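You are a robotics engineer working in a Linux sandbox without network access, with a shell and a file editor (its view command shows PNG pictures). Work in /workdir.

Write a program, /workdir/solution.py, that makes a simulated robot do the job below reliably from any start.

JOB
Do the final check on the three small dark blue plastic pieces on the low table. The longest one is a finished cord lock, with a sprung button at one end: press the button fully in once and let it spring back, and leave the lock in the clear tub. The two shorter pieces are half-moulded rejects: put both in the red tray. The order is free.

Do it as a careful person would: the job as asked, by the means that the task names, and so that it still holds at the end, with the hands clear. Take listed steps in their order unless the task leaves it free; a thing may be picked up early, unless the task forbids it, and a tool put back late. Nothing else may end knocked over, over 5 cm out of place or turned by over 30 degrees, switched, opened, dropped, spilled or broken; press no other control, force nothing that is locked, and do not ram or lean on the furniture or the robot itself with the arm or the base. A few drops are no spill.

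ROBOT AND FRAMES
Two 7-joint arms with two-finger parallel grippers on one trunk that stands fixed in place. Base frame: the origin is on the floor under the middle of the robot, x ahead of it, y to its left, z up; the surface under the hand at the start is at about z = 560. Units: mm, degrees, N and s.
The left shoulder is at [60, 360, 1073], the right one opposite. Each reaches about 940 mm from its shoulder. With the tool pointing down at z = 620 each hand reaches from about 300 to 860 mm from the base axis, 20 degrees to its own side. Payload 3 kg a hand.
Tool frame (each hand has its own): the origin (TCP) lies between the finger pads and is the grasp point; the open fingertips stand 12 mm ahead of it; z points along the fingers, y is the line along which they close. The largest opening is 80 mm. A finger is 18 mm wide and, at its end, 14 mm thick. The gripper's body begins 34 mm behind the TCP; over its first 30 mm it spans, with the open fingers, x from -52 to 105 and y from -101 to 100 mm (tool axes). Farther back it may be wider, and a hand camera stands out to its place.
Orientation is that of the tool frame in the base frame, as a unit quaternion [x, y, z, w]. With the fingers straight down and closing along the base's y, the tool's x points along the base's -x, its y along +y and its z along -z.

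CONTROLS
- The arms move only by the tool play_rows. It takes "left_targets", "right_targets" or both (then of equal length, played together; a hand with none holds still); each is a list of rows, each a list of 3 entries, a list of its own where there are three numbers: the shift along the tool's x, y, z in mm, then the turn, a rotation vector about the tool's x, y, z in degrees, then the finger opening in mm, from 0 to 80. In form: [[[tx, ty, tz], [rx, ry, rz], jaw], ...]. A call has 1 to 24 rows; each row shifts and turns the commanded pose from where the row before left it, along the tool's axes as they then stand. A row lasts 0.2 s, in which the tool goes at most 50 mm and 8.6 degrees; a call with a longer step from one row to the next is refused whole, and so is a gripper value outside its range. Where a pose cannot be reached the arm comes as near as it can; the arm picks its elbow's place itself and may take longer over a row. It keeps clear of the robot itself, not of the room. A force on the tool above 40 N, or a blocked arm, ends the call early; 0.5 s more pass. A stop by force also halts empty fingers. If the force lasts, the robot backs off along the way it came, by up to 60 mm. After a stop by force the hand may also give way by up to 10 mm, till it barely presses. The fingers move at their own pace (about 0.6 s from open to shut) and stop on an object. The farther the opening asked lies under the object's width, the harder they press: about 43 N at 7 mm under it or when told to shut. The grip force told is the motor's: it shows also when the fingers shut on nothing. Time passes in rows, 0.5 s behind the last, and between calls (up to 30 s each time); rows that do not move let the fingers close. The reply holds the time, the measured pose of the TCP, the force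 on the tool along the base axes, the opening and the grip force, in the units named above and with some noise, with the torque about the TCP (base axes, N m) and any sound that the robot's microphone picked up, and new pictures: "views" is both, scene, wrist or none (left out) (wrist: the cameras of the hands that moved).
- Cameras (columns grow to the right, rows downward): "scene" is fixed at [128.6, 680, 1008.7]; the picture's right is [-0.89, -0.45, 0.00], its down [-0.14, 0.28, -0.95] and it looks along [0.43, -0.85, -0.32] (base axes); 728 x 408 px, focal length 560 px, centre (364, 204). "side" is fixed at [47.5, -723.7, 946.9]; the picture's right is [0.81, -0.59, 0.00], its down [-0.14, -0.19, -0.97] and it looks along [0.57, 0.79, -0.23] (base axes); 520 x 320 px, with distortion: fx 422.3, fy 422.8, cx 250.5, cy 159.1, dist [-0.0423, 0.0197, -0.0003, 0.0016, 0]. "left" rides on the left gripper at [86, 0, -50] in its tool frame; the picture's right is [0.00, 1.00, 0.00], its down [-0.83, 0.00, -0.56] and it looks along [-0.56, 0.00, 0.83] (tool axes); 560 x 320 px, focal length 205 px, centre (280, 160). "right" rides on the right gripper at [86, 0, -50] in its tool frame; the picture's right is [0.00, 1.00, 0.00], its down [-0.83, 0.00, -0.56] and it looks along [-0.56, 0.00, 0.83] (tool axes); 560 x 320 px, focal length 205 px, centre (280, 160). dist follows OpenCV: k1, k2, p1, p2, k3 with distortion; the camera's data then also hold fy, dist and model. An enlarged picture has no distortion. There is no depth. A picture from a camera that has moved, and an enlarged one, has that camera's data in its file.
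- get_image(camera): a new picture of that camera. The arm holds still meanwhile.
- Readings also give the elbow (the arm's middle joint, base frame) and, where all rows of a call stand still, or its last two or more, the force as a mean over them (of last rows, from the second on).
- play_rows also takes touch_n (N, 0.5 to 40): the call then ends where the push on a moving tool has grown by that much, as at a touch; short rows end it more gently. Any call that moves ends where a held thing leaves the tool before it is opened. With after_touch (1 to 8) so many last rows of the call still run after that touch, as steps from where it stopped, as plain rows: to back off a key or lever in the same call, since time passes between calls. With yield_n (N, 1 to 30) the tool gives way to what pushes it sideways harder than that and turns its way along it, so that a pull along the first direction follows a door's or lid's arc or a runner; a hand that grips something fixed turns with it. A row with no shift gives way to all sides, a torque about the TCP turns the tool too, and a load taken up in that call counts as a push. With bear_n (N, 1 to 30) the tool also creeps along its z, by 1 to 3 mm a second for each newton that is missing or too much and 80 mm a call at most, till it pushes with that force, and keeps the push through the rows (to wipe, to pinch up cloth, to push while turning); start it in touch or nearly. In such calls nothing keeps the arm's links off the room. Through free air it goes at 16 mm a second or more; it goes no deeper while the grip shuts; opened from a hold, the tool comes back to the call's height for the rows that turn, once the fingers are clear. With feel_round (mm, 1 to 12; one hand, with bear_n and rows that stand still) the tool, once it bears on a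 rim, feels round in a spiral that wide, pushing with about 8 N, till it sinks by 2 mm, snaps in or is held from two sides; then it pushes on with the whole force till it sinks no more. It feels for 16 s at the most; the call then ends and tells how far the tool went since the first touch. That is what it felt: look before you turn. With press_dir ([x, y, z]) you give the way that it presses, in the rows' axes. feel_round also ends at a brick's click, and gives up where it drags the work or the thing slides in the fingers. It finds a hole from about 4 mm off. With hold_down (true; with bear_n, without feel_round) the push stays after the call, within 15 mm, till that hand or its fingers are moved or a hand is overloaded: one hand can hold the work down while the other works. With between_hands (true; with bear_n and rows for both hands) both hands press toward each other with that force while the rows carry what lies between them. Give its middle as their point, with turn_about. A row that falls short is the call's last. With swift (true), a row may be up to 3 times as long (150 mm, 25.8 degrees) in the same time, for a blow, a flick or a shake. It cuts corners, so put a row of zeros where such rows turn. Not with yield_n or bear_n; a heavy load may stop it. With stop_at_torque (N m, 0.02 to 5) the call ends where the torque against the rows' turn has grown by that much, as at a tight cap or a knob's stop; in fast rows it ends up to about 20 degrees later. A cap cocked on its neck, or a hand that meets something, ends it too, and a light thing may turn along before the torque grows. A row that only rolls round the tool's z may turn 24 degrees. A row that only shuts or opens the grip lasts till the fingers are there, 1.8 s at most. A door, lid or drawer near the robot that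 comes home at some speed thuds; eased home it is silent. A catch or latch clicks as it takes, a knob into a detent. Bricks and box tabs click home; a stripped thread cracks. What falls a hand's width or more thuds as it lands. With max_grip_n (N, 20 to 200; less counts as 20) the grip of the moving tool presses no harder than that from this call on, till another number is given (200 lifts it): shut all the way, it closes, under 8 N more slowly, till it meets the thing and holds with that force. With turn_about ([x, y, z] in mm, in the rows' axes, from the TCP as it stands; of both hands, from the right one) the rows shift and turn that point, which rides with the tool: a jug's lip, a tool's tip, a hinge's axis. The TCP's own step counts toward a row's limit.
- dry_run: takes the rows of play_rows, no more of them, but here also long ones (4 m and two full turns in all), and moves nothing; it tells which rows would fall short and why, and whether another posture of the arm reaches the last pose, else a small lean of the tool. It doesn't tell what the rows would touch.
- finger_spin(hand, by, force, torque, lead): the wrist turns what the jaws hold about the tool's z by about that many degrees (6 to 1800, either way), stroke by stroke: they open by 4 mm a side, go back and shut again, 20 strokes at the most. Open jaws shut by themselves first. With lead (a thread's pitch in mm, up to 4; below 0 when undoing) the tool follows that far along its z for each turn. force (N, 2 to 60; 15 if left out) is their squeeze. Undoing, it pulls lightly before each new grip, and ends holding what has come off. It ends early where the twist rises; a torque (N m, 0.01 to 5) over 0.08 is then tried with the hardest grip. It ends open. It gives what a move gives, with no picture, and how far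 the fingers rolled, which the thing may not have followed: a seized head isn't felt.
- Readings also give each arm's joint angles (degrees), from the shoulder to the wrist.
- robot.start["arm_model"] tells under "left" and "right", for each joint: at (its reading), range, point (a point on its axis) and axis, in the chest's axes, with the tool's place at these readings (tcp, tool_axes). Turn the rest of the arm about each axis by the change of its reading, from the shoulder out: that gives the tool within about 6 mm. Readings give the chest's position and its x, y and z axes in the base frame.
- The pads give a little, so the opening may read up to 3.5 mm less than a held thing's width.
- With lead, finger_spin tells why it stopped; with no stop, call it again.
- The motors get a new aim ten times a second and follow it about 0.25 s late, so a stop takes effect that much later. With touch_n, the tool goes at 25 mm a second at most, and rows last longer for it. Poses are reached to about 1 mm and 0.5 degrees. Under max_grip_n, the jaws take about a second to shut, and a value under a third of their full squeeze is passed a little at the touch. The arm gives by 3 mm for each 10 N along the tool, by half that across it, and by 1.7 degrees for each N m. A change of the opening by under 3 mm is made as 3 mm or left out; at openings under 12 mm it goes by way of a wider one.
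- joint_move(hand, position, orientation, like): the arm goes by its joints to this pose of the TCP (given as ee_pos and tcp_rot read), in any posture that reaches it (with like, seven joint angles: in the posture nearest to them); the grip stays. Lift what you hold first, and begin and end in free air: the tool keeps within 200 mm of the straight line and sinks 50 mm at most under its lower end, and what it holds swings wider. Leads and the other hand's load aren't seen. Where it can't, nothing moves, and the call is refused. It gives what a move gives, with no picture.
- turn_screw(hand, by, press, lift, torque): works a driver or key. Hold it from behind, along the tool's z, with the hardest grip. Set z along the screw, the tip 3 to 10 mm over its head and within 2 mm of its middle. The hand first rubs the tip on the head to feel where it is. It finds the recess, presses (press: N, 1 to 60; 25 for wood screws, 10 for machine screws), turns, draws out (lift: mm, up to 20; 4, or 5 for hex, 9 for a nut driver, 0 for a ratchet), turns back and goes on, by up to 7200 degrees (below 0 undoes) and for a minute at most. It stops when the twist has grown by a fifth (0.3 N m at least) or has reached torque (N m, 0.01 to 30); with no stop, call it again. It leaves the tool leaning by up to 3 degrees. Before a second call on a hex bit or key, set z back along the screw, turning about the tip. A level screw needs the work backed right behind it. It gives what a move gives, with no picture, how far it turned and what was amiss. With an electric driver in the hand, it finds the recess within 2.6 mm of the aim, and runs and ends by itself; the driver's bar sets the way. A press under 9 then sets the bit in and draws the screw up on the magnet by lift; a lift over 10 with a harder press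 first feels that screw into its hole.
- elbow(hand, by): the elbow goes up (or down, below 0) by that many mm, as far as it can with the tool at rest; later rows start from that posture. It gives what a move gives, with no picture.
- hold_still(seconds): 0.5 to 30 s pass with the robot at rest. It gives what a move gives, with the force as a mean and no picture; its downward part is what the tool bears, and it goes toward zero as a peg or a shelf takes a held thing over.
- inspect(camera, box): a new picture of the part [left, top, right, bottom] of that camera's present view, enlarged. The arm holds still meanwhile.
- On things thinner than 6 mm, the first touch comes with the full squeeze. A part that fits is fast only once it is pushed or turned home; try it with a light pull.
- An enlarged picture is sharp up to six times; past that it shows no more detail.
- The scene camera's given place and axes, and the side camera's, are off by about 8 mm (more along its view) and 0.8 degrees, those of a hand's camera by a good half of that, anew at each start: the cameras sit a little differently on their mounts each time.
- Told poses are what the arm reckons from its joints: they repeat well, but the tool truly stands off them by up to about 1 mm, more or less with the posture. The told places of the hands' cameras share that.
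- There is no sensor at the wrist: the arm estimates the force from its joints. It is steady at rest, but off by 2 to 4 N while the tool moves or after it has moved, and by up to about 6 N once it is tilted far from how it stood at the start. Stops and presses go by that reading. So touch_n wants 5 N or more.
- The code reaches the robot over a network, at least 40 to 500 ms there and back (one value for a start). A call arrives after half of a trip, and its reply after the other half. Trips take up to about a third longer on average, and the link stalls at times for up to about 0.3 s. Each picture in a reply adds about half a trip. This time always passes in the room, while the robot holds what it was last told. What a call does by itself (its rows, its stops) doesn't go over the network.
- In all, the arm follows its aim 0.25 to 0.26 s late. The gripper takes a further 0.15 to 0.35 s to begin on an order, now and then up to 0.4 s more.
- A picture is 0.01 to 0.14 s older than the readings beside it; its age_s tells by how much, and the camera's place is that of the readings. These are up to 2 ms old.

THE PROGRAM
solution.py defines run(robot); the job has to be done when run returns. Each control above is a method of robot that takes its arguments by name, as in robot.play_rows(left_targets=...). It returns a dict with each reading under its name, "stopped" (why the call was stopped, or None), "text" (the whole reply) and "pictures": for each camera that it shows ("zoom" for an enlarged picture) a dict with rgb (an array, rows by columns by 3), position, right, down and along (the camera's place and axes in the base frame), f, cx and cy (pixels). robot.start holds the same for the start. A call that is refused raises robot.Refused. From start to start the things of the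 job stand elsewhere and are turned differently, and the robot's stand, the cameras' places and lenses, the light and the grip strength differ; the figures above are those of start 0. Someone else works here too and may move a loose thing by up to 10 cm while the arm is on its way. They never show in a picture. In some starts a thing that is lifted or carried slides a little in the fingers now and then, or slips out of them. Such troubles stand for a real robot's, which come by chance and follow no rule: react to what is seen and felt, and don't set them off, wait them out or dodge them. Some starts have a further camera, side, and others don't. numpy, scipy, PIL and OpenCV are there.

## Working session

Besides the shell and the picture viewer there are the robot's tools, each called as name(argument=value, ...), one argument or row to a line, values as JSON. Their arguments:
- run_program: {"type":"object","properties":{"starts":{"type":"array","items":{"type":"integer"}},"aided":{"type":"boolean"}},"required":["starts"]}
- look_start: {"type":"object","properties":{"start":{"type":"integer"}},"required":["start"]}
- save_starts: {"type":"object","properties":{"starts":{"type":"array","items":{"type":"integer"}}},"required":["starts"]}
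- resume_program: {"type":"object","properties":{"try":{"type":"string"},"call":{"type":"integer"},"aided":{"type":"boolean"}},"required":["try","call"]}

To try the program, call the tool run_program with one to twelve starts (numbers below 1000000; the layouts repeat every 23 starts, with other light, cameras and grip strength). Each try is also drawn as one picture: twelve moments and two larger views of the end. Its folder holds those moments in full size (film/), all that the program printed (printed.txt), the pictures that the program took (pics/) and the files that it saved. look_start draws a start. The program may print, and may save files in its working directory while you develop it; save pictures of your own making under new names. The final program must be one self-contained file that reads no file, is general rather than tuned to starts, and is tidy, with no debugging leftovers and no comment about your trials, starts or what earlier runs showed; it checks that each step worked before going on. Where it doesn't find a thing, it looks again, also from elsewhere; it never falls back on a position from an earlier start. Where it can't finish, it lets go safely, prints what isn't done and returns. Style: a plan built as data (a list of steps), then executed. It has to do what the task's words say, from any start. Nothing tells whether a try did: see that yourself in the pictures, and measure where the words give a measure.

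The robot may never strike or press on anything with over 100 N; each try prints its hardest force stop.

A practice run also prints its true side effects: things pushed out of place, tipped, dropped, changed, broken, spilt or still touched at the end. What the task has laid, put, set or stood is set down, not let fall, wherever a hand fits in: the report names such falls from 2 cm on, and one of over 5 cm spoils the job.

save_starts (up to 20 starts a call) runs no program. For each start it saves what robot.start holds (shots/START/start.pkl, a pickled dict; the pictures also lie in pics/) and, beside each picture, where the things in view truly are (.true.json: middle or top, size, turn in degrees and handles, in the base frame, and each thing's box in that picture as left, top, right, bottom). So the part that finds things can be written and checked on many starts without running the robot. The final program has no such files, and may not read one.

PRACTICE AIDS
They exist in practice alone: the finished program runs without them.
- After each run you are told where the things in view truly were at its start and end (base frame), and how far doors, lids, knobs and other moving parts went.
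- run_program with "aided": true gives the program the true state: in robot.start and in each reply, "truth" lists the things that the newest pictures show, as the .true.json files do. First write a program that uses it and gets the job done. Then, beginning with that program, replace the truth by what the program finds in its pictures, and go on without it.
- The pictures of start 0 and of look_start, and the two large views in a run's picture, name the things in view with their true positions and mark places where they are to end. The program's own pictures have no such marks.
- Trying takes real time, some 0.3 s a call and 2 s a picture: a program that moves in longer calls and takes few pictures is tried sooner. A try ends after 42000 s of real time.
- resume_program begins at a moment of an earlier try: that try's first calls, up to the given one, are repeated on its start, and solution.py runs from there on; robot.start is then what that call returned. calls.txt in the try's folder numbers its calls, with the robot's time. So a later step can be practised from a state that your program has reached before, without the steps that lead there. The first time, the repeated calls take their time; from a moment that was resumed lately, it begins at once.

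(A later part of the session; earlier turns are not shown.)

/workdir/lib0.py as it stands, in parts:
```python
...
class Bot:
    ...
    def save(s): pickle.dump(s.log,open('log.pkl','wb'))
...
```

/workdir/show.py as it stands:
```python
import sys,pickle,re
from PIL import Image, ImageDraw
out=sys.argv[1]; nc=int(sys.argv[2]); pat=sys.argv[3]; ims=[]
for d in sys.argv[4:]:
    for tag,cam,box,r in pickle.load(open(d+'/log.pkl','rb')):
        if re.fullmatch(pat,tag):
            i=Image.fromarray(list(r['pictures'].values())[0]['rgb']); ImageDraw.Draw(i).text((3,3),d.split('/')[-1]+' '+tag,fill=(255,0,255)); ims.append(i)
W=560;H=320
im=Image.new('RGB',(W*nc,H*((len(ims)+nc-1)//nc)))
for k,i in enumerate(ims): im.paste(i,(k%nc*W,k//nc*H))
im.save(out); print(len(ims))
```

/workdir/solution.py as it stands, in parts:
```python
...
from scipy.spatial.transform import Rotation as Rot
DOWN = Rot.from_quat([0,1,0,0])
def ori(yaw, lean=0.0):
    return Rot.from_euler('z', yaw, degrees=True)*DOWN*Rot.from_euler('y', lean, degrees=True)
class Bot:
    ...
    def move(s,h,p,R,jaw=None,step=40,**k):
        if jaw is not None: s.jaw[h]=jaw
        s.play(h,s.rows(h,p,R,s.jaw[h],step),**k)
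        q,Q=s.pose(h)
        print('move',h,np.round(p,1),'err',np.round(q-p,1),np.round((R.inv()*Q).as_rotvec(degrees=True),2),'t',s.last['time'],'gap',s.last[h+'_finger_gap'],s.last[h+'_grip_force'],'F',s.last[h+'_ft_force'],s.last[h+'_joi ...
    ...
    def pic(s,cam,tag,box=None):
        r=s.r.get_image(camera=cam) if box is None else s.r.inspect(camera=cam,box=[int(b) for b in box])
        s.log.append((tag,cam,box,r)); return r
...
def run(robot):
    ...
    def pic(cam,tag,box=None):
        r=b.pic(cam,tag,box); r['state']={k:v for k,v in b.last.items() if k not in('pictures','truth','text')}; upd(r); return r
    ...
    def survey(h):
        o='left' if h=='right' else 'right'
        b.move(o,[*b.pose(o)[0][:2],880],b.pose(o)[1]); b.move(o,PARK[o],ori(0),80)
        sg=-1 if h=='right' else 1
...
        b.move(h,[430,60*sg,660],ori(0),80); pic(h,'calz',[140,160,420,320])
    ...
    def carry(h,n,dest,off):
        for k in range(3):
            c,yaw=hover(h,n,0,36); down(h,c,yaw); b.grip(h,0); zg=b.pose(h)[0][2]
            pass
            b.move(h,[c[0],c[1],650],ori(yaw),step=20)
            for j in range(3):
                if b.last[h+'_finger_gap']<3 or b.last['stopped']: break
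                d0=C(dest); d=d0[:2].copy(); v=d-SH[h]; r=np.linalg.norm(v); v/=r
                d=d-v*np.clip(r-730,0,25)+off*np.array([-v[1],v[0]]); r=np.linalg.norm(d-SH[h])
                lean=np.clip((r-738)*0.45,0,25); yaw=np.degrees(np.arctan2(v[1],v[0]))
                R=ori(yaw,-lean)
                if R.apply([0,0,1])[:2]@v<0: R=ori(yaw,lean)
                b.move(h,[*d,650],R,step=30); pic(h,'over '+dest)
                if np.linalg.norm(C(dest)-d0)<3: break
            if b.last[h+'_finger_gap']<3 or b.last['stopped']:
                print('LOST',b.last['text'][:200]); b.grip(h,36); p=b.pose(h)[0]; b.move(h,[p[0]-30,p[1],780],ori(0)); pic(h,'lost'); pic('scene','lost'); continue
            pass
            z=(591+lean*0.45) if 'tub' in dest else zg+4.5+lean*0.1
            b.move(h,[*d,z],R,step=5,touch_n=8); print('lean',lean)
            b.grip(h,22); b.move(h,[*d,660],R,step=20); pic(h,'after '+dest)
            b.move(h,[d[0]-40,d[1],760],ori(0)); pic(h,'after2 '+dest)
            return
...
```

View /workdir/v/a.png

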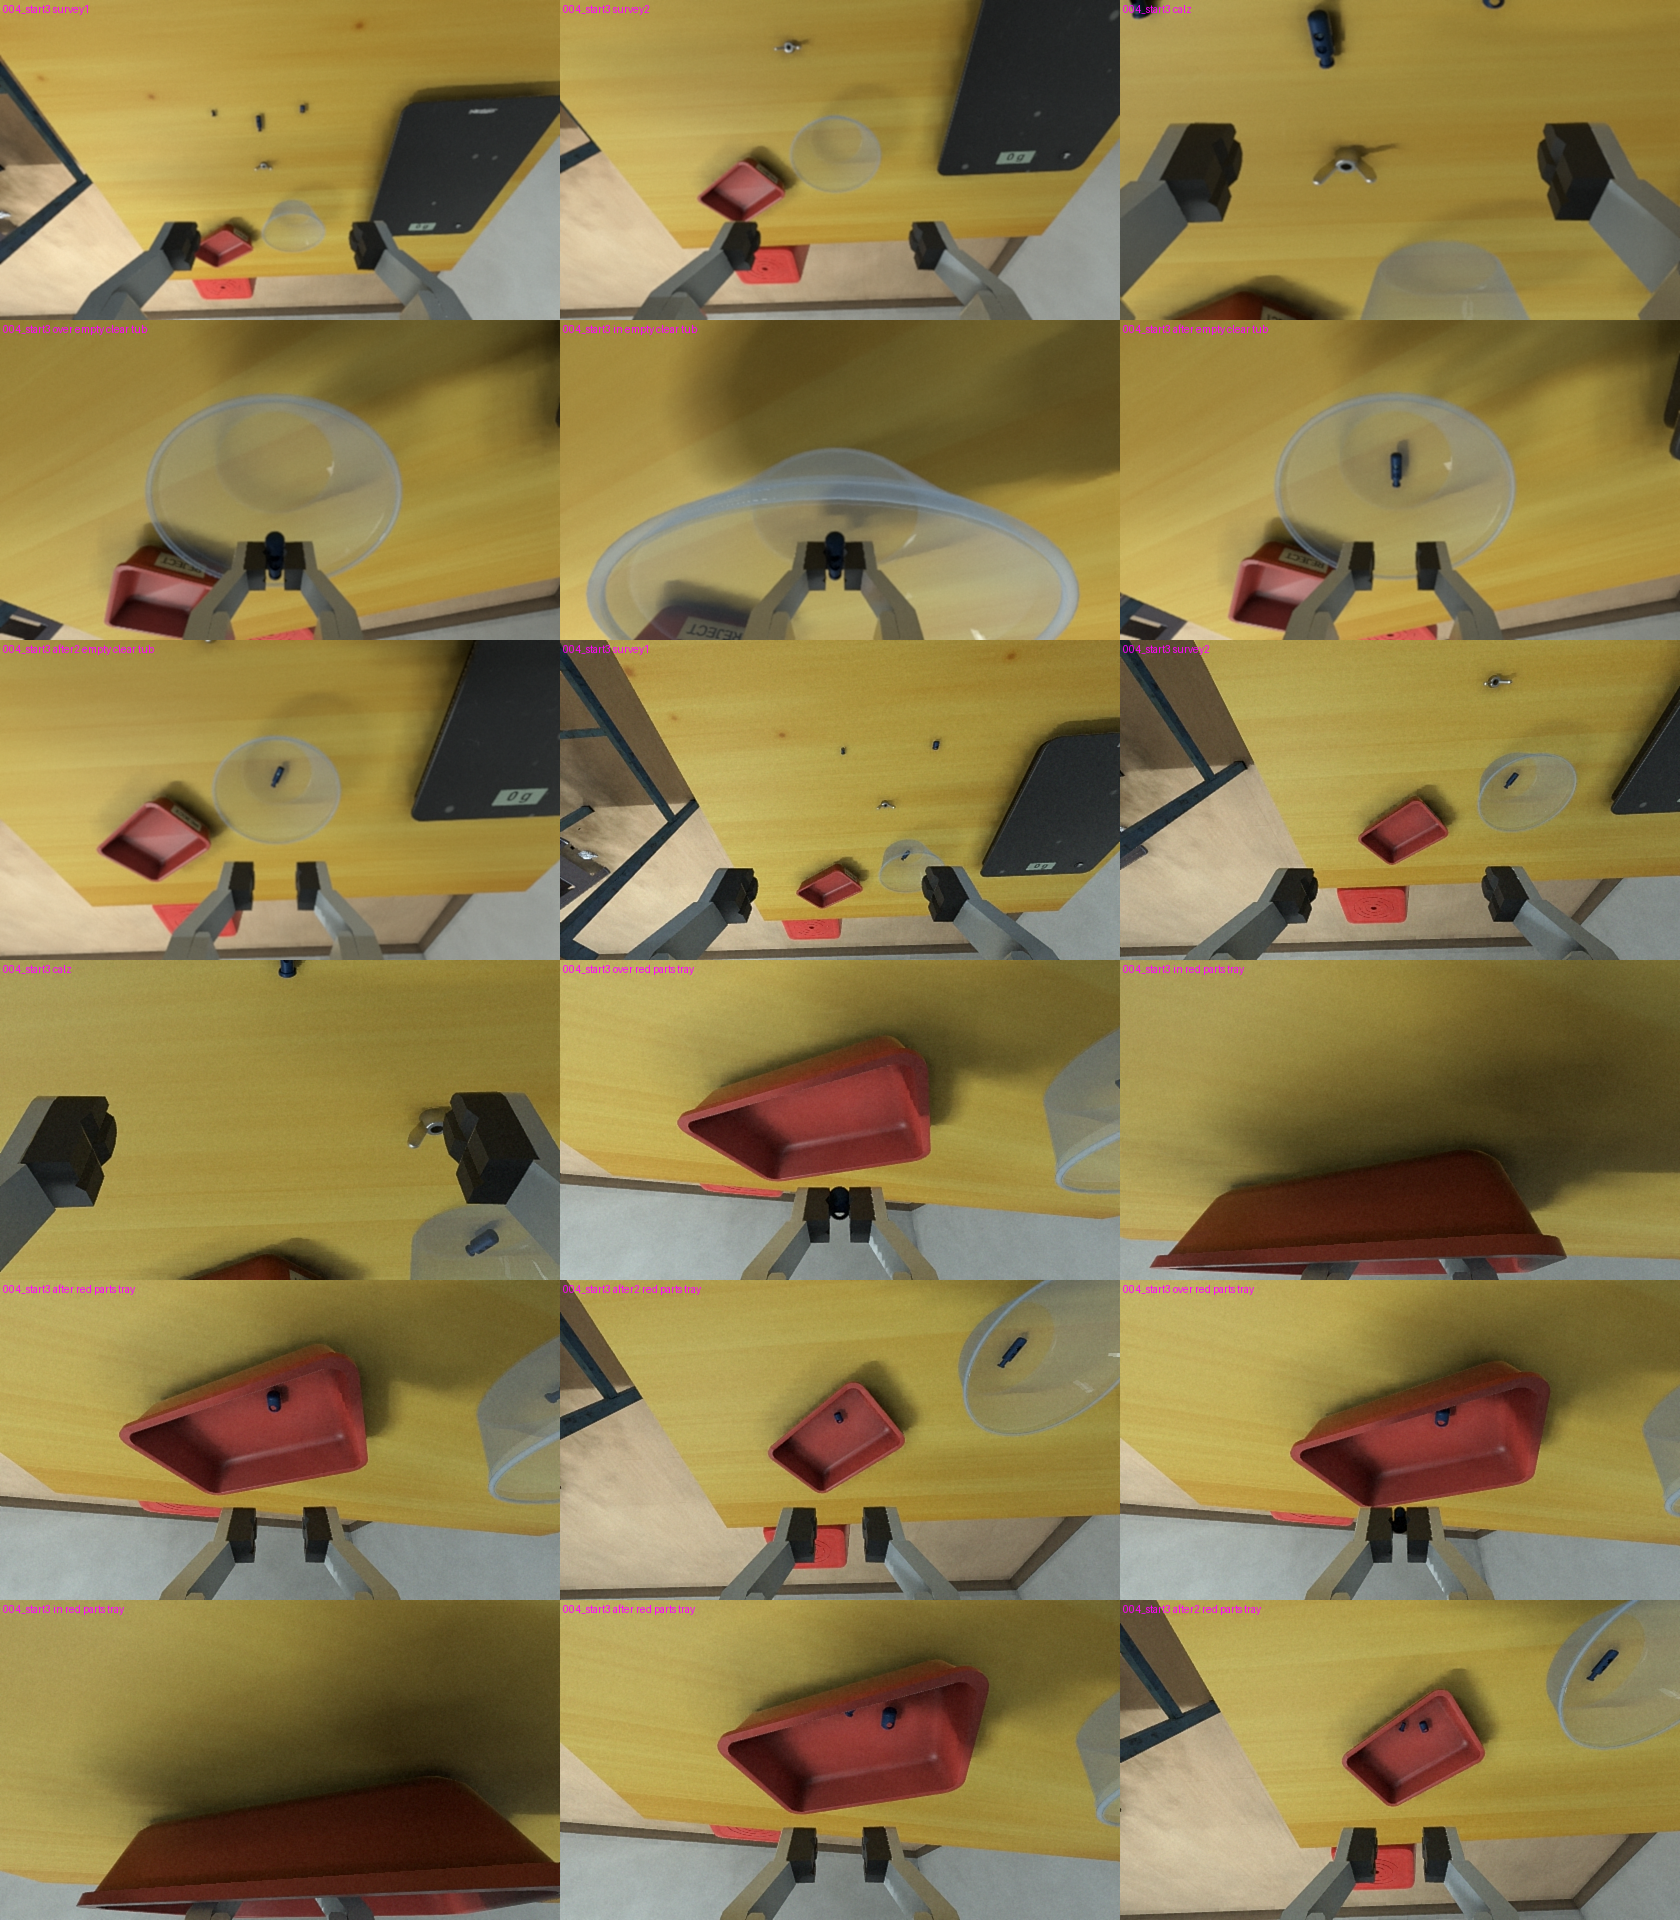

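```bash
cd /workdir; python3 - <<'E'
s=open('solution.py').read()
s=s.replace("import numpy as np, pickle\n","import numpy as np, pickle, builtins\n_f=open('dev.txt','w')\ndef print(*a): builtins.print(*a,file=_f,flush=True)\n",1)
s=s.replace("b.move(h,[400,60*sg,860],ori(0),80); pic(h,'survey1'); ","b.move(h,[400,60*sg,860],ori(0),80); pic(h,'survey1'); pic(h,'survey1z',[140,20,420,180]); pic(h,'calz',[140,160,420,320])")
s=s.replace("b.move(h,[620,100*sg,840],ori(0),80); pic(h,'survey2')","b.move(h,[620,100*sg,840],ori(0),80); pic(h,'survey2'); pic(h,'calz',[140,160,420,320])")
s=s.replace("pic(h,'cal'); ","")
s=s.replace("pic(h,'held2',[210,175,350,255])","pass").replace("pic(h,'held',[210,175,350,255])","pass").replace("; pic(h,'in '+dest)","")
s=s.replace("zg+3+lean*0.1","zg+4.5+lean*0.1").replace("np.clip(r-730,0,33)","np.clip(r-730,0,25)")
open('solution.py','w').write(s)
E
python3 - <<'E'
import pickle,numpy as np
from scipy.spatial.transform import Rotation as Rot
for s in (0,3):
  for tag,cam,box,r in pickle.load(open(f'/workdir/runs/004_start{s}/log.pkl','rb'))[:14]:
    if cam=='scene': continue
    c=list(r['pictures'].values())[0]; st=r['state']; R=Rot.from_quat(st[cam+'_tcp_rot']).inv()
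    print(s,cam,tag[:8],np.round(R.apply(c['position']-st[cam+'_ee_pos']),1),np.round(R.apply(c['along']),4),np.round(R.apply(c['right']),4),c['f'],c['cx'],c['cy'],box and np.round(box))
E
```

```text
0 left survey1 [ 84.8  -0.2 -52.3] [-0.5621 -0.0029  0.827 ] [-0.0014  1.      0.0026] 204.9 280.0 160.0 None
0 left survey2 [ 86.   -0.4 -51.8] [-5.655e-01  4.000e-04  8.249e-01] [7.e-04 1.e+00 1.e-04] 204.9 280.0 160.0 None
0 left cal [ 85.4  -0.2 -51.7] [-0.5625 -0.0011  0.8267] [-1.3e-03  1.0e+00  5.0e-04] 204.9 280.0 160.0 None
0 left calz [ 85.4  -0.2 -51.7] [-0.5622 -0.0011  0.8269] [-1.3e-03  1.0e+00  4.0e-04] 409.7 280.0 0.0 [140 160 420 320]
0 left hover fi [ 85.5  -0.7 -51.4] [-0.5628  0.0037  0.8267] [ 0.0024  1.     -0.0029] 204.9 280.0 160.0 None
0 left hoverz f [ 85.5  -0.7 -51.5] [-0.5628  0.0042  0.8267] [ 0.0029  1.     -0.003 ] 819.5 296.0 180.0 [206. 115. 346. 195.]
0 left low [ 85.2  -0.2 -51.5] [-0.5623  0.0013  0.827 ] [-3.0e-04  1.0e+00 -1.8e-03] 819.5 280.0 -60.0 [210 175 350 255]
0 left hover fi [ 85.7  -0.1 -51.8] [-0.5639 -0.0011  0.8259] [-3.1e-03  1.0e+00 -8.0e-04] 204.9 280.0 160.0 None
0 left hoverz f [ 85.7  -0.1 -51.8] [-0.5639 -0.0015  0.8259] [-3.7e-03  1.0e+00 -8.0e-04] 819.5 280.0 188.0 [211. 114. 351. 194.]
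0 left low [ 85.6   0.1 -51.7] [-0.5637 -0.0009  0.826 ] [-1.1e-03  1.0e+00  3.0e-04] 819.5 280.0 -60.0 [210 175 350 255]
0 left held [ 85.6   0.  -51.8] [-0.5637 -0.0009  0.826 ] [-1.1e-03  1.0e+00  2.0e-04] 819.5 280.0 -60.0 [210 175 350 255]
0 left over emp [ 85.8  -0.3 -51.9] [-0.5637  0.001   0.8259] [ 0.      1.0001 -0.0013] 204.9 280.0 160.0 None
0 left held2 [ 85.9  -0.5 -52. ] [-0.5636  0.001   0.8261] [ 1.0e-04  1.0e+00 -1.2e-03] 819.5 280.0 -60.0 [210 175 350 255]
3 left survey1 [ 85.4  -0.2 -51.8] [-0.5591 -0.0018  0.829 ] [-2.0e-04  1.0e+00  2.1e-03] 204.9 280.0 160.0 None
3 left survey2 [ 86.   -0.3 -51.2] [-0.5633  0.0011  0.8263] [2.2e-03 1.0e+00 2.0e-04] 204.9 280.0 160.0 None
3 left cal [ 85.7  -0.1 -51.6] [-5.591e-01  2.000e-04  8.290e-01] [ 4.e-04  1.e+00 -0.e+00] 204.9 280.0 160.0 None
3 left calz [ 85.6  -0.1 -51.8] [-5.589e-01 -1.000e-04  8.292e-01] [0.e+00 1.e+00 2.e-04] 409.7 280.0 0.0 [140 160 420 320]
3 left hover fi [ 85.7  -0.6 -51.5] [-0.5632  0.0012  0.8263] [0.0055 0.9999 0.0023] 204.9 280.0 160.0 None
3 left hoverz f [ 85.7  -0.8 -51.5] [-0.5635  0.0021  0.8261] [0.0069 1.     0.0022] 819.5 296.0 184.0 [206. 115. 346. 195.]
3 left low [ 85.8  -0.2 -51.6] [-0.5634 -0.0019  0.8262] [0.0022 1.     0.0037] 819.5 280.0 -60.0 [210 175 350 255]
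3 left hover fi [ 85.4  -0.5 -51.8] [-0.5599  0.0017  0.8285] [ 2.9e-03  1.0e+00 -1.0e-04] 204.9 280.0 160.0 None
3 left hoverz f [ 85.6  -0.6 -51.8] [-0.5598  0.0009  0.8286] [2.1e-03 1.0e+00 3.0e-04] 819.5 280.0 188.0 [210. 113. 350. 193.]
3 left low [ 85.8  -0.3 -51.7] [-0.5609  0.0009  0.8278] [-3.0e-04  1.0e+00 -1.3e-03] 819.5 280.0 -60.0 [210 175 350 255]
3 left held [ 85.8  -0.4 -51.8] [-5.610e-01  2.000e-04  8.278e-01] [1.6e-03 1.0e+00 9.0e-04] 819.5 280.0 -60.0 [210 175 350 255]
3 left over emp [ 85.2   0.6 -51.1] [-0.5605  0.0012  0.8281] [2.9e-03 1.0e+00 5.0e-04] 204.9 280.0 160.0 None
3 left held2 [ 85.3   0.3 -51. ] [-0.5605  0.0011  0.8281] [3.3000e-03 1.0001e+00 9.0000e-04] 819.5 280.0 -60.0 [210 175 350 255]
```

run_program(
  starts=[4,7,8,9,10,11,12,13,14,15,16,17],
  aided=true,
)

```text
start 4: the program ran to its end; ended at 113 s after 87 calls; force stops 0; side effects: none; picture: runs/005_start4/film.png
truly, at the start (base frame, mm): finished cord lock middle [471.0, 82.0, 565.0], turned 96.0 degrees; cord lock button middle [483.0, 83.0, 565.0], slid to -0.0 (shut 0.0, open 5.0); empty clear tub middle [664.0, 204.0, 591.0], turned 1.0 degrees; half-moulded barrel middle [444.0, 160.0, 565.0], turned 96.0 degrees; red parts tray middle [603.0, -130.0, 577.0], turned 121.0 degrees; half-moulded plunger middle [459.0, 1.0, 563.0], turned 96.0 degrees; parcel scale middle [584.0, 475.0, 575.0], turned 96.0 degrees; wing nut middle [571.0, 92.0, 570.0], turned 96.0 degrees; parcel scale tare button middle [717.0, 575.0, 591.0], slid to -0.0 (shut 0.0, open 2.0)
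truly, at the end (base frame, mm): finished cord lock middle [678.0, 245.0, 569.0], turned -111.0 degrees; empty clear tub middle [664.0, 204.0, 591.0], turned 1.0 degrees; half-moulded barrel middle [597.0, -114.0, 569.0], turned 112.0 degrees; red parts tray middle [603.0, -130.0, 577.0], turned 121.0 degrees; half-moulded plunger middle [610.0, -144.0, 568.0], turned 113.0 degrees; parcel scale middle [584.0, 475.0, 575.0], turned 96.0 degrees; wing nut middle [571.0, 92.0, 570.0], turned 96.0 degrees; parcel scale tare button middle [717.0, 575.0, 591.0], slid to -0.0 (shut 0.0, open 2.0)
truly, parts that move: cord lock button slides from 0 (shut) to 5 (open) mm: -0 at the start, -0 to 5 on the way, -0 at the end; parcel scale tare button slides from 0 (shut) to 2 (open) mm: -0 at the start, -0 to -0 on the way, -0 at the end

start 7: the program ran to its end; ended at 128 s after 87 calls; force stops 0; side effects: none; picture: runs/005_start7/film.png
truly, at the start (base frame, mm): finished cord lock middle [450.0, 73.0, 565.0], turned 95.0 degrees; cord lock button middle [461.0, 74.0, 565.0], slid to -0.0 (shut 0.0, open 5.0); empty clear tub middle [689.0, 148.0, 591.0], turned 171.0 degrees; half-moulded barrel middle [423.0, 151.0, 565.0], turned 95.0 degrees; red parts tray middle [760.0, -69.0, 577.0], turned -82.0 degrees; half-moulded plunger middle [438.0, -8.0, 563.0], turned 95.0 degrees; parcel scale middle [565.0, 465.0, 575.0], turned 95.0 degrees; parcel scale tare button middle [698.0, 565.0, 591.0], slid to -0.0 (shut 0.0, open 2.0); wing nut middle [550.0, 82.0, 570.0], turned 95.0 degrees
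truly, at the end (base frame, mm): finished cord lock middle [689.0, 151.0, 569.0], turned 72.0 degrees; empty clear tub middle [689.0, 148.0, 591.0], turned 171.0 degrees; half-moulded barrel middle [732.0, -64.0, 569.0], turned 113.0 degrees; red parts tray middle [760.0, -69.0, 577.0], turned -82.0 degrees; half-moulded plunger middle [744.0, -93.0, 567.0], turned 113.0 degrees; parcel scale middle [565.0, 465.0, 575.0], turned 95.0 degrees; wing nut middle [550.0, 82.0, 570.0], turned 95.0 degrees
truly, parts that move: cord lock button slides from 0 (shut) to 5 (open) mm: -0 at the start, -0 to 5 on the way, -0 at the end; parcel scale tare button slides from 0 (shut) to 2 (open) mm: -0 at the start, -0 to -0 on the way, -0 at the end

start 8: the program ran to its end; ended at 97 s after 87 calls; force stops 0; side effects: none; picture: runs/005_start8/film.png
truly, at the start (base frame, mm): finished cord lock middle [496.0, 37.0, 565.0], turned 97.0 degrees; cord lock button middle [508.0, 38.0, 565.0], slid to -0.0 (shut 0.0, open 5.0); empty clear tub middle [734.0, 174.0, 591.0], turned 61.0 degrees; half-moulded barrel middle [467.0, 114.0, 565.0], turned 97.0 degrees; red parts tray middle [770.0, -85.0, 577.0], turned 93.0 degrees; half-moulded plunger middle [486.0, -45.0, 563.0], turned 97.0 degrees; parcel scale middle [601.0, 432.0, 575.0], turned 97.0 degrees; wing nut middle [596.0, 48.0, 570.0], turned 97.0 degrees
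truly, at the end (base frame, mm): finished cord lock middle [732.0, 174.0, 569.0], turned 75.0 degrees; cord lock button middle [743.0, 171.0, 569.0], slid to -0.0 (shut 0.0, open 5.0); empty clear tub middle [734.0, 174.0, 591.0], turned 61.0 degrees; half-moulded barrel middle [742.0, -78.0, 569.0], turned 111.0 degrees; red parts tray middle [769.0, -85.0, 577.0], turned 93.0 degrees; half-moulded plunger middle [750.0, -110.0, 568.0], turned 112.0 degrees; parcel scale middle [601.0, 432.0, 575.0], turned 97.0 degrees; wing nut middle [596.0, 48.0, 570.0], turned 97.0 degrees
truly, parts that move: cord lock button slides from 0 (shut) to 5 (open) mm: -0 at the start, -0 to 5 on the way, -0 at the end; parcel scale tare button slides from 0 (shut) to 2 (open) mm: -0 at the start, -0 to -0 on the way, -0 at the end

start 9: the program ran to its end; ended at 98 s after 87 calls; force stops 0; side effects: none; picture: runs/005_start9/film.png
truly, at the start (base frame, mm): finished cord lock middle [505.0, 62.0, 565.0], turned 92.0 degrees; cord lock button middle [517.0, 62.0, 565.0], slid to -0.0 (shut 0.0, open 5.0); empty clear tub middle [577.0, 215.0, 591.0], turned 1.0 degrees; half-moulded barrel middle [483.0, 142.0, 565.0], turned 92.0 degrees; red parts tray middle [713.0, -123.0, 577.0], turned 176.0 degrees; half-moulded plunger middle [487.0, -18.0, 563.0], turned 92.0 degrees; wing nut middle [605.0, 65.0, 570.0], turned 92.0 degrees; parcel scale middle [645.0, 446.0, 575.0], turned 92.0 degrees
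truly, at the end (base frame, mm): finished cord lock middle [576.0, 208.0, 569.0], turned -107.0 degrees; cord lock button middle [587.0, 205.0, 569.0], slid to -0.0 (shut 0.0, open 5.0); empty clear tub middle [577.0, 215.0, 591.0], turned 1.0 degrees; half-moulded barrel middle [708.0, -108.0, 569.0], turned 111.0 degrees; red parts tray middle [713.0, -123.0, 577.0], turned 176.0 degrees; half-moulded plunger middle [718.0, -138.0, 567.0], turned 110.0 degrees; parcel scale middle [645.0, 446.0, 575.0], turned 92.0 degrees; wing nut middle [605.0, 65.0, 570.0], turned 92.0 degrees
truly, parts that move: cord lock button slides from 0 (shut) to 5 (open) mm: -0 at the start, -0 to 5 on the way, -0 at the end; parcel scale tare button slides from 0 (shut) to 2 (open) mm: -0 at the start, -0 to -0 on the way, -0 at the end

start 10: the program ran to its end; ended at 114 s after 87 calls; force stops 0; side effects: none; picture: runs/005_start10/film.png
truly, at the start (base frame, mm): finished cord lock middle [468.0, 58.0, 565.0], turned 92.0 degrees; cord lock button middle [479.0, 58.0, 565.0], slid to -0.0 (shut 0.0, open 5.0); empty clear tub middle [626.0, 193.0, 591.0], turned 97.0 degrees; half-moulded barrel middle [446.0, 137.0, 565.0], turned 92.0 degrees; red parts tray middle [706.0, -131.0, 577.0], turned 32.0 degrees; half-moulded plunger middle [450.0, -23.0, 563.0], turned 92.0 degrees; parcel scale middle [608.0, 442.0, 575.0], turned 92.0 degrees; wing nut middle [568.0, 61.0, 570.0], turned 92.0 degrees; parcel scale tare button middle [747.0, 533.0, 591.0], slid to -0.0 (shut 0.0, open 2.0)
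truly, at the end (base frame, mm): finished cord lock middle [624.0, 213.0, 569.0], turned -118.0 degrees; empty clear tub middle [626.0, 193.0, 591.0], turned 97.0 degrees; half-moulded barrel middle [700.0, -114.0, 569.0], turned 109.0 degrees; red parts tray middle [706.0, -131.0, 577.0], turned 32.0 degrees; half-moulded plunger middle [711.0, -145.0, 568.0], turned 108.0 degrees; parcel scale middle [608.0, 442.0, 575.0], turned 92.0 degrees; wing nut middle [568.0, 61.0, 570.0], turned 92.0 degrees; parcel scale tare button middle [747.0, 533.0, 591.0], slid to -0.0 (shut 0.0, open 2.0)
truly, parts that move: cord lock button slides from 0 (shut) to 5 (open) mm: -0 at the start, -0 to 5 on the way, -0 at the end; parcel scale tare button slides from 0 (shut) to 2 (open) mm: -0 at the start, -0 to -0 on the way, -0 at the end

start 11: the program ran to its end; ended at 118 s after 87 calls; force stops 0; side effects: none; picture: runs/005_start11/film.png
truly, at the start (base frame, mm): finished cord lock middle [453.0, 7.0, 565.0], turned 95.0 degrees; cord lock button middle [464.0, 8.0, 565.0], slid to -0.0 (shut 0.0, open 5.0); empty clear tub middle [693.0, 64.0, 591.0], turned -161.0 degrees; half-moulded barrel middle [426.0, 86.0, 565.0], turned 95.0 degrees; red parts tray middle [714.0, -137.0, 577.0], turned 52.0 degrees; half-moulded plunger middle [439.0, -74.0, 563.0], turned 95.0 degrees; parcel scale middle [572.0, 398.0, 575.0], turned 95.0 degrees; parcel scale tare button middle [707.0, 496.0, 591.0], slid to -0.0 (shut 0.0, open 2.0); wing nut middle [552.0, 15.0, 570.0], turned 95.0 degrees
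truly, at the end (base frame, mm): finished cord lock middle [690.0, 65.0, 569.0], turned 65.0 degrees; cord lock button middle [700.0, 60.0, 569.0], slid to -0.0 (shut 0.0, open 5.0); empty clear tub middle [693.0, 64.0, 591.0], turned -161.0 degrees; red parts tray middle [714.0, -137.0, 577.0], turned 52.0 degrees; half-moulded plunger middle [719.0, -152.0, 567.0], turned 110.0 degrees; parcel scale middle [572.0, 398.0, 575.0], turned 95.0 degrees; wing nut middle [552.0, 15.0, 570.0], turned 95.0 degrees
truly, parts that move: cord lock button slides from 0 (shut) to 5 (open) mm: -0 at the start, -0 to 5 on the way, -0 at the end; parcel scale tare button slides from 0 (shut) to 2 (open) mm: -0 at the start, -0 to -0 on the way, -0 at the end

start 12: the program ran to its end; ended at 101 s after 87 calls; force stops 0; side effects: none; picture: runs/005_start12/film.png
truly, at the start (base frame, mm): finished cord lock middle [497.0, 67.0, 565.0], turned 96.0 degrees; cord lock button middle [508.0, 69.0, 565.0], slid to -0.0 (shut 0.0, open 5.0); empty clear tub middle [703.0, 224.0, 591.0], turned -61.0 degrees; half-moulded barrel middle [469.0, 145.0, 565.0], turned 96.0 degrees; red parts tray middle [675.0, -107.0, 577.0], turned -87.0 degrees; parcel scale middle [608.0, 461.0, 575.0], turned 96.0 degrees; wing nut middle [597.0, 77.0, 570.0], turned 96.0 degrees; parcel scale tare button middle [741.0, 562.0, 591.0], slid to -0.0 (shut 0.0, open 2.0)
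truly, at the end (base frame, mm): finished cord lock middle [699.0, 218.0, 569.0], turned -112.0 degrees; cord lock button middle [710.0, 214.0, 569.0], slid to -0.0 (shut 0.0, open 5.0); empty clear tub middle [703.0, 224.0, 591.0], turned -61.0 degrees; half-moulded barrel middle [669.0, -93.0, 569.0], turned 112.0 degrees; red parts tray middle [675.0, -107.0, 577.0], turned -87.0 degrees; half-moulded plunger middle [679.0, -121.0, 568.0], turned 112.0 degrees; parcel scale middle [608.0, 461.0, 575.0], turned 96.0 degrees; wing nut middle [597.0, 77.0, 570.0], turned 96.0 degrees
truly, parts that move: cord lock button slides from 0 (shut) to 5 (open) mm: -0 at the start, -0 to 5 on the way, -0 at the end; parcel scale tare button slides from 0 (shut) to 2 (open) mm: -0 at the start, -0 to -0 on the way, -0 at the end

start 13: the program ran to its end; ended at 100 s after 87 calls; force stops 0; side effects: none; picture: runs/005_start13/film.png
truly, at the start (base frame, mm): finished cord lock middle [504.0, 12.0, 565.0], turned 88.0 degrees; cord lock button middle [516.0, 12.0, 565.0], slid to -0.0 (shut 0.0, open 5.0); empty clear tub middle [704.0, 46.0, 591.0], turned 176.0 degrees; half-moulded barrel middle [487.0, 92.0, 565.0], turned 88.0 degrees; red parts tray middle [785.0, -141.0, 577.0], turned 2.0 degrees; half-moulded plunger middle [482.0, -67.0, 563.0], turned 88.0 degrees; wing nut middle [604.0, 9.0, 570.0], turned 88.0 degrees; parcel scale middle [665.0, 387.0, 575.0], turned 88.0 degrees
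truly, at the end (base frame, mm): finished cord lock middle [708.0, 56.0, 569.0], turned -116.0 degrees; empty clear tub middle [704.0, 46.0, 591.0], turned 176.0 degrees; half-moulded barrel middle [753.0, -130.0, 569.0], turned 101.0 degrees; red parts tray middle [786.0, -147.0, 577.0], turned 3.0 degrees; half-moulded plunger middle [766.0, -167.0, 568.0], turned 108.0 degrees; wing nut middle [604.0, 9.0, 570.0], turned 88.0 degrees; parcel scale middle [665.0, 387.0, 575.0], turned 88.0 degrees
truly, parts that move: cord lock button slides from 0 (shut) to 5 (open) mm: -0 at the start, -0 to 5 on the way, -0 at the end

start 14: the program ran to its end; ended at 114 s after 87 calls; force stops 0; side effects: none; picture: runs/005_start14/film.png
truly, at the start (base frame, mm): finished cord lock middle [495.0, 94.0, 565.0], turned 97.0 degrees; empty clear tub middle [719.0, 189.0, 591.0], turned 21.0 degrees; half-moulded barrel middle [465.0, 171.0, 565.0], turned 97.0 degrees; red parts tray middle [749.0, -120.0, 577.0], turned 68.0 degrees; half-moulded plunger middle [484.0, 13.0, 563.0], turned 97.0 degrees; parcel scale middle [598.0, 489.0, 575.0], turned 97.0 degrees; wing nut middle [594.0, 106.0, 570.0], turned 97.0 degrees; parcel scale tare button middle [729.0, 593.0, 591.0], slid to -0.0 (shut 0.0, open 2.0)
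truly, at the end (base frame, mm): finished cord lock middle [718.0, 189.0, 569.0], turned 75.0 degrees; cord lock button middle [729.0, 186.0, 569.0], slid to -0.0 (shut 0.0, open 5.0); empty clear tub middle [719.0, 189.0, 591.0], turned 21.0 degrees; red parts tray middle [749.0, -120.0, 577.0], turned 68.0 degrees; half-moulded plunger middle [753.0, -136.0, 567.0], turned 113.0 degrees; parcel scale middle [598.0, 489.0, 575.0], turned 97.0 degrees; wing nut middle [594.0, 106.0, 570.0], turned 97.0 degrees
truly, parts that move: parcel scale tare button slides from 0 (shut) to 2 (open) mm: -0 at the start, -0 to -0 on the way, -0 at the end; cord lock button slides from 0 (shut) to 5 (open) mm: -0 at the start, -0 to 5 on the way, -0 at the end

start 15: the program ran to its end; ended at 95 s after 87 calls; force stops 0; side effects: none; picture: runs/005_start15/film.png
truly, at the start (base frame, mm): finished cord lock middle [510.0, -5.0, 565.0], turned 84.0 degrees; empty clear tub middle [678.0, 121.0, 591.0], turned -89.0 degrees; half-moulded barrel middle [499.0, 76.0, 565.0], turned 84.0 degrees; red parts tray middle [553.0, -209.0, 577.0], turned 151.0 degrees; half-moulded plunger middle [481.0, -83.0, 563.0], turned 84.0 degrees; parcel scale middle [700.0, 356.0, 575.0], turned 84.0 degrees; wing nut middle [609.0, -16.0, 570.0], turned 84.0 degrees
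truly, at the end (base frame, mm): finished cord lock middle [675.0, 120.0, 569.0], turned 70.0 degrees; cord lock button middle [686.0, 116.0, 569.0], slid to -0.0 (shut 0.0, open 5.0); empty clear tub middle [678.0, 121.0, 591.0], turned -89.0 degrees; half-moulded barrel middle [547.0, -197.0, 569.0], turned 107.0 degrees; red parts tray middle [553.0, -209.0, 577.0], turned 151.0 degrees; half-moulded plunger middle [559.0, -226.0, 568.0], turned 104.0 degrees; wing nut middle [609.0, -16.0, 570.0], turned 84.0 degrees; parcel scale middle [700.0, 356.0, 575.0], turned 84.0 degrees
truly, parts that move: cord lock button slides from 0 (shut) to 5 (open) mm: -0 at the start, -0 to 5 on the way, -0 at the end; parcel scale tare button slides from 0 (shut) to 2 (open) mm: -0 at the start, -0 to -0 on the way, -0 at the end

start 16: the program ran to its end; ended at 95 s after 87 calls; force stops 0; side effects: none; picture: runs/005_start16/film.png
truly, at the start (base frame, mm): finished cord lock middle [518.0, -21.0, 565.0], turned 84.0 degrees; cord lock button middle [529.0, -23.0, 565.0], slid to -0.0 (shut 0.0, open 5.0); empty clear tub middle [678.0, 89.0, 591.0], turned -113.0 degrees; half-moulded barrel middle [507.0, 60.0, 565.0], turned 84.0 degrees; red parts tray middle [386.0, -218.0, 577.0], turned -88.0 degrees; half-moulded plunger middle [489.0, -99.0, 563.0], turned 84.0 degrees; wing nut middle [618.0, -33.0, 570.0], turned 84.0 degrees; parcel scale middle [710.0, 339.0, 575.0], turned 84.0 degrees
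truly, at the end (base frame, mm): finished cord lock middle [673.0, 92.0, 569.0], turned 66.0 degrees; cord lock button middle [683.0, 87.0, 569.0], slid to -0.0 (shut 0.0, open 5.0); empty clear tub middle [678.0, 89.0, 591.0], turned -113.0 degrees; half-moulded barrel middle [380.0, -204.0, 569.0], turned 114.0 degrees; red parts tray middle [386.0, -218.0, 577.0], turned -88.0 degrees; half-moulded plunger middle [393.0, -232.0, 567.0], turned 114.0 degrees; wing nut middle [618.0, -33.0, 570.0], turned 84.0 degrees; parcel scale middle [710.0, 339.0, 575.0], turned 84.0 degrees
truly, parts that move: cord lock button slides from 0 (shut) to 5 (open) mm: -0 at the start, -0 to 5 on the way, -0 at the end; parcel scale tare button slides from 0 (shut) to 2 (open) mm: -0 at the start, -0 to -0 on the way, -0 at the end

start 17: the program ran to its end; ended at 97 s after 87 calls; force stops 0; side effects: none; picture: runs/005_start17/film.png
truly, at the start (base frame, mm): finished cord lock middle [492.0, 32.0, 565.0], turned 91.0 degrees; cord lock button middle [504.0, 32.0, 565.0], slid to -0.0 (shut 0.0, open 5.0); empty clear tub middle [593.0, 143.0, 591.0], turned -176.0 degrees; half-moulded barrel middle [471.0, 111.0, 565.0], turned 91.0 degrees; red parts tray middle [785.0, -145.0, 577.0], turned -34.0 degrees; half-moulded plunger middle [473.0, -49.0, 563.0], turned 91.0 degrees; parcel scale middle [638.0, 413.0, 575.0], turned 91.0 degrees; wing nut middle [592.0, 33.0, 570.0], turned 91.0 degrees
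truly, at the end (base frame, mm): finished cord lock middle [593.0, 140.0, 569.0], turned 67.0 degrees; cord lock button middle [603.0, 136.0, 569.0], slid to -0.0 (shut 0.0, open 5.0); empty clear tub middle [593.0, 143.0, 591.0], turned -176.0 degrees; half-moulded barrel middle [753.0, -115.0, 569.0], turned -82.0 degrees; red parts tray middle [782.0, -153.0, 577.0], turned -33.0 degrees; half-moulded plunger middle [764.0, -170.0, 568.0], turned 105.0 degrees; parcel scale middle [638.0, 413.0, 575.0], turned 91.0 degrees; wing nut middle [592.0, 33.0, 570.0], turned 91.0 degrees
truly, parts that move: cord lock button slides from 0 (shut) to 5 (open) mm: -0 at the start, -0 to 5 on the way, -0 at the end
```

```bash
cd /workdir; for s in 4 7 8 9 10 11 12 13 14 15 16 17; do echo -n "== $s: "; grep -E "^grip 0|LOST|MOVED (red|empty|wing|parcel)" runs/005_start$s/dev.txt | cut -c1-110 | sed 's/F \[.*//; s/grip 0 t [0-9.]* gap//' | tr '\n' '|'; grep MOVED runs/005_start$s/dev.txt | grep -E "56[345].0\] [-0-9.]+ -> \[[0-9., -]+, 56[345].0\]"; echo; done; python3 show.py v/a.png 4 'survey1z' runs/005_start{4,7,8,9,10,11,12,13}
```

```text
== 4:  26.0 25.4 | 26.0 24.8 | 9.2 24.8 | 9.0 25.1 | 6.8 25.3 |
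== 7:  26.0 21.2 | 26.0 21.1 | 9.2 20.8 | 9.2 21.6 | 6.9 20.4 |
== 8:  25.8 27.6 | 25.8 28.4 | 9.0 28.6 | 9.0 28.7 | 6.7 28.8 |
== 9:  25.8 36.1 | 25.8 35.6 | 9.2 36.5 | 9.0 36.0 | 6.7 36.2 |
== 10:  25.7 34.9 | 25.7 35.0 | 9.2 34.9 | 9.0 35.4 | 6.7 34.6 |
== 11:  25.9 32.0 | 25.9 32.0 | 9.0 31.6 | 9.3 32.0 | 6.7 32.2 |
== 12:  25.9 27.2 | 25.9 26.9 | 9.0 27.1 | 9.2 27.1 | 6.8 26.8 |
== 13:  25.8 29.7 | 25.8 29.1 | 9.1 28.8 | 9.1 28.8 | 6.7 28.9 |
== 14:  26.0 23.7 | 26.0 24.6 | 9.2 24.2 | 9.2 23.7 | 6.8 24.2 |
== 15:  25.7 41.1 | 25.7 40.5 | 9.0 40.8 | 8.8 40.8 | 6.7 40.9 |
== 16:  25.8 38.6 | 25.8 39.0 | 8.7 39.1 | 9.0 38.8 | 6.4 39.0 |
== 17:  25.8 34.0 | 25.8 34.4 | 8.7 33.8 | 9.1 34.2 | 6.5 33.9 |MOVED red parts tray [785.0, -145.0, 577.0] -34.0 -> [782.0, -153.0, 577.0] -33.0 0 time 92.8|
16
```

View /workdir/v/a.png

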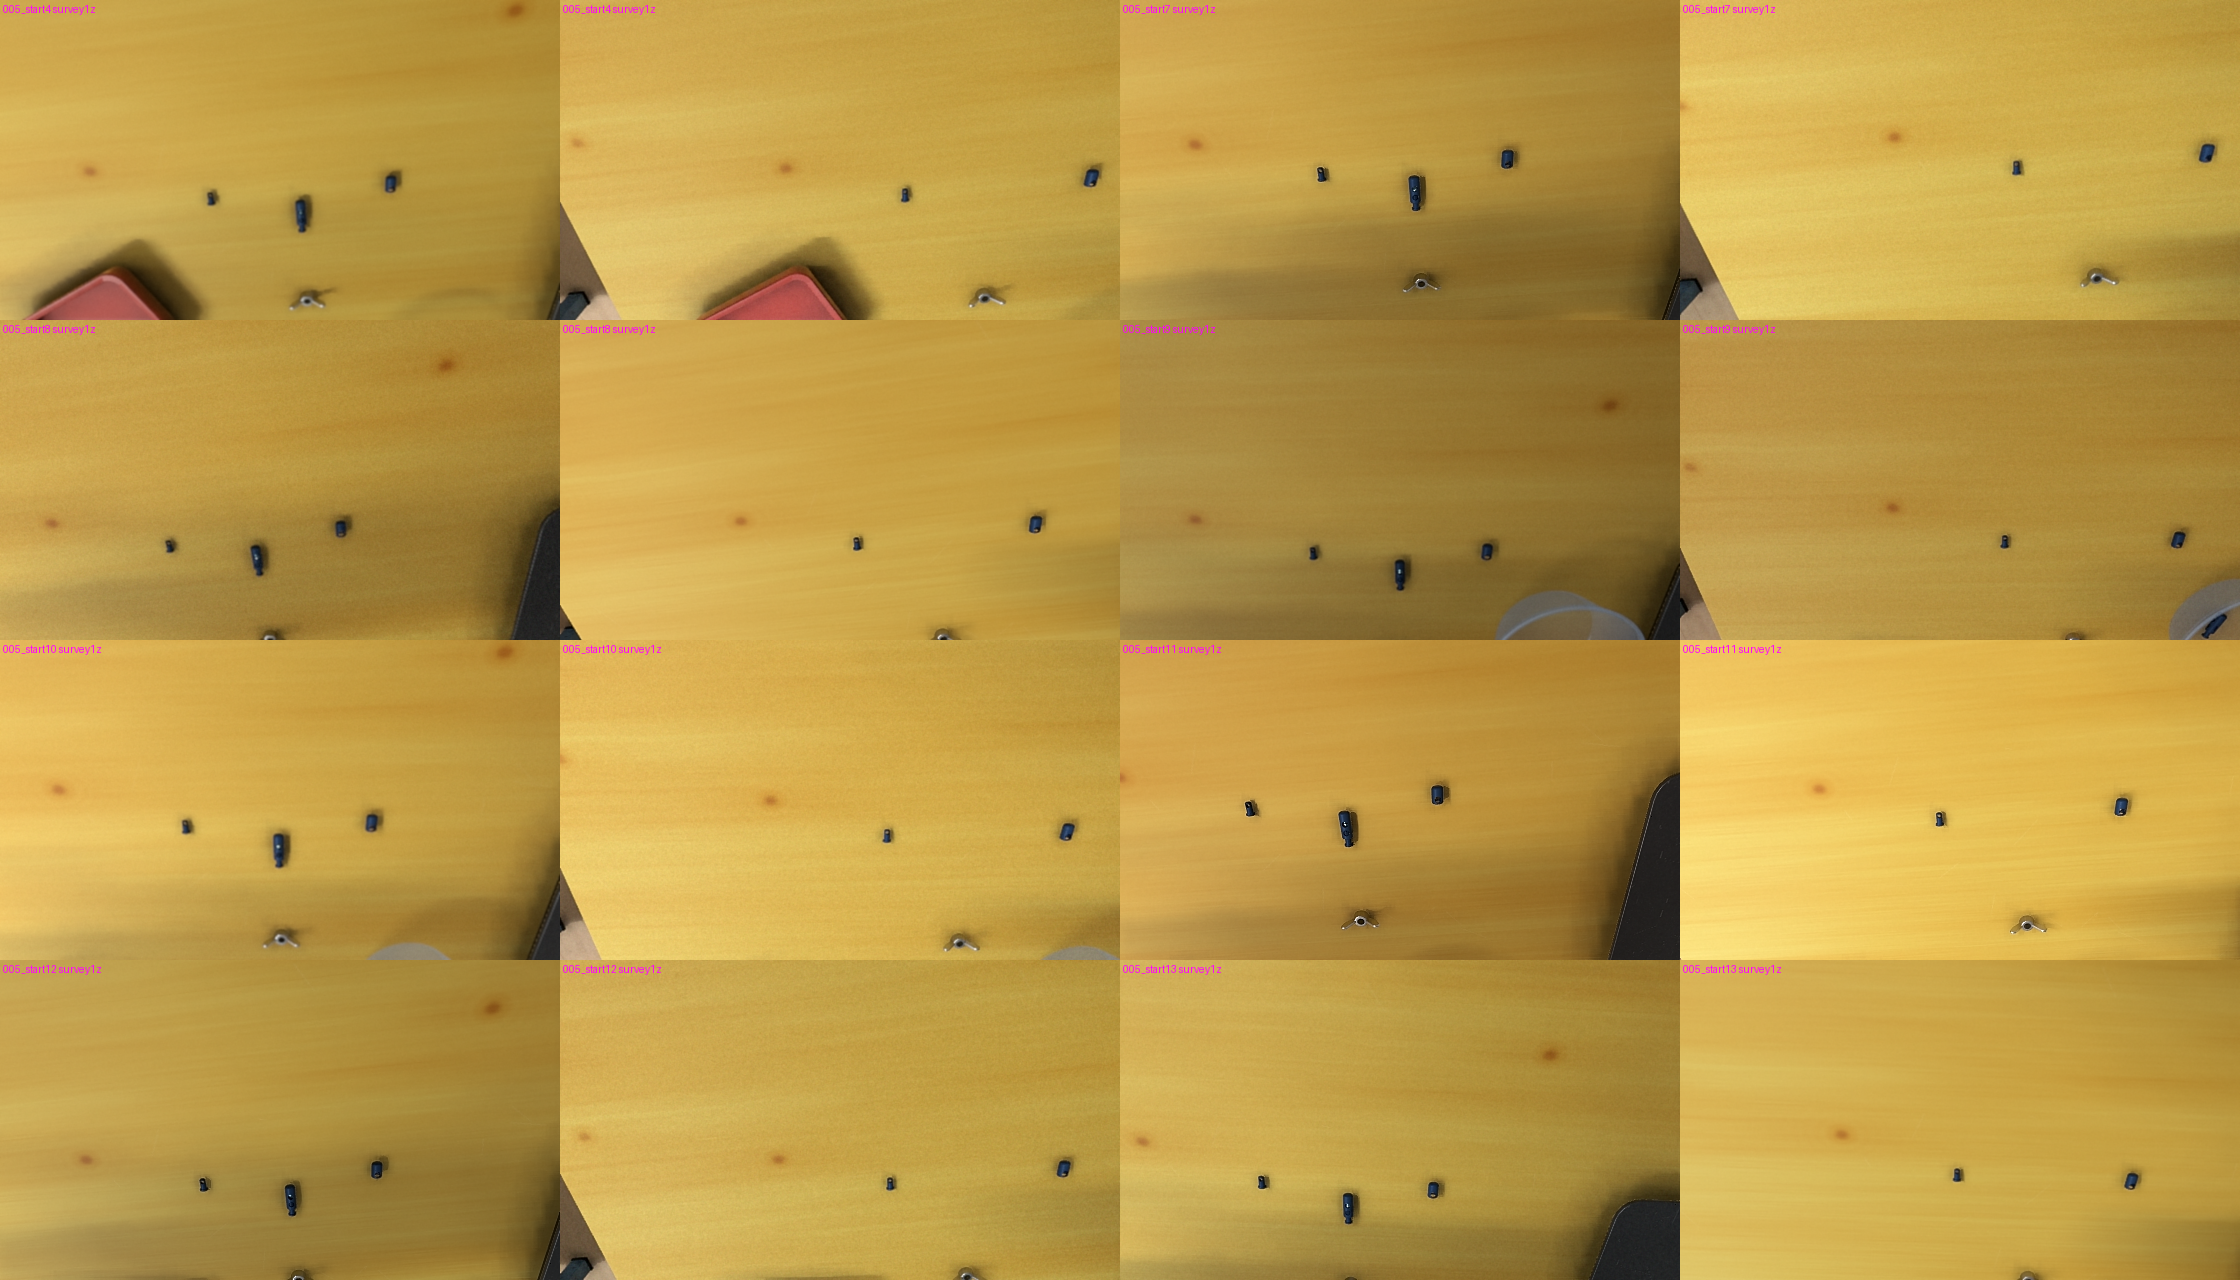

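```bash
cd /workdir; cat > data.py <<'E'
import pickle,glob,numpy as np
def logs(pat='runs/00[45]_start*'):
    for d in sorted(glob.glob(pat),key=lambda d:(d.split('_start')[0],int(d.split('start')[1]))):
        try: yield d.split('/')[1],pickle.load(open(d+'/log.pkl','rb'))
        except FileNotFoundError: pass
def pic(r): return list(r['pictures'].values())[0]
E
python3 - <<'E'
from data import *
from PIL import Image
ims=[]
for name,L in logs('runs/005_start*'):
    for h in('left','right'):
        P=[pic(r)['rgb'] for t,c,b,r in L if t=='calz' and c==h]
        a=np.max(P,axis=0)
        ims.append(np.hstack([a[80:270,20:170],a[80:270,390:540]]))
rows=[np.hstack(ims[i:i+6]) for i in range(0,24,6)]
Image.fromarray(np.vstack(rows)).save('v/a.png')
E
```

```text
(no output)
```

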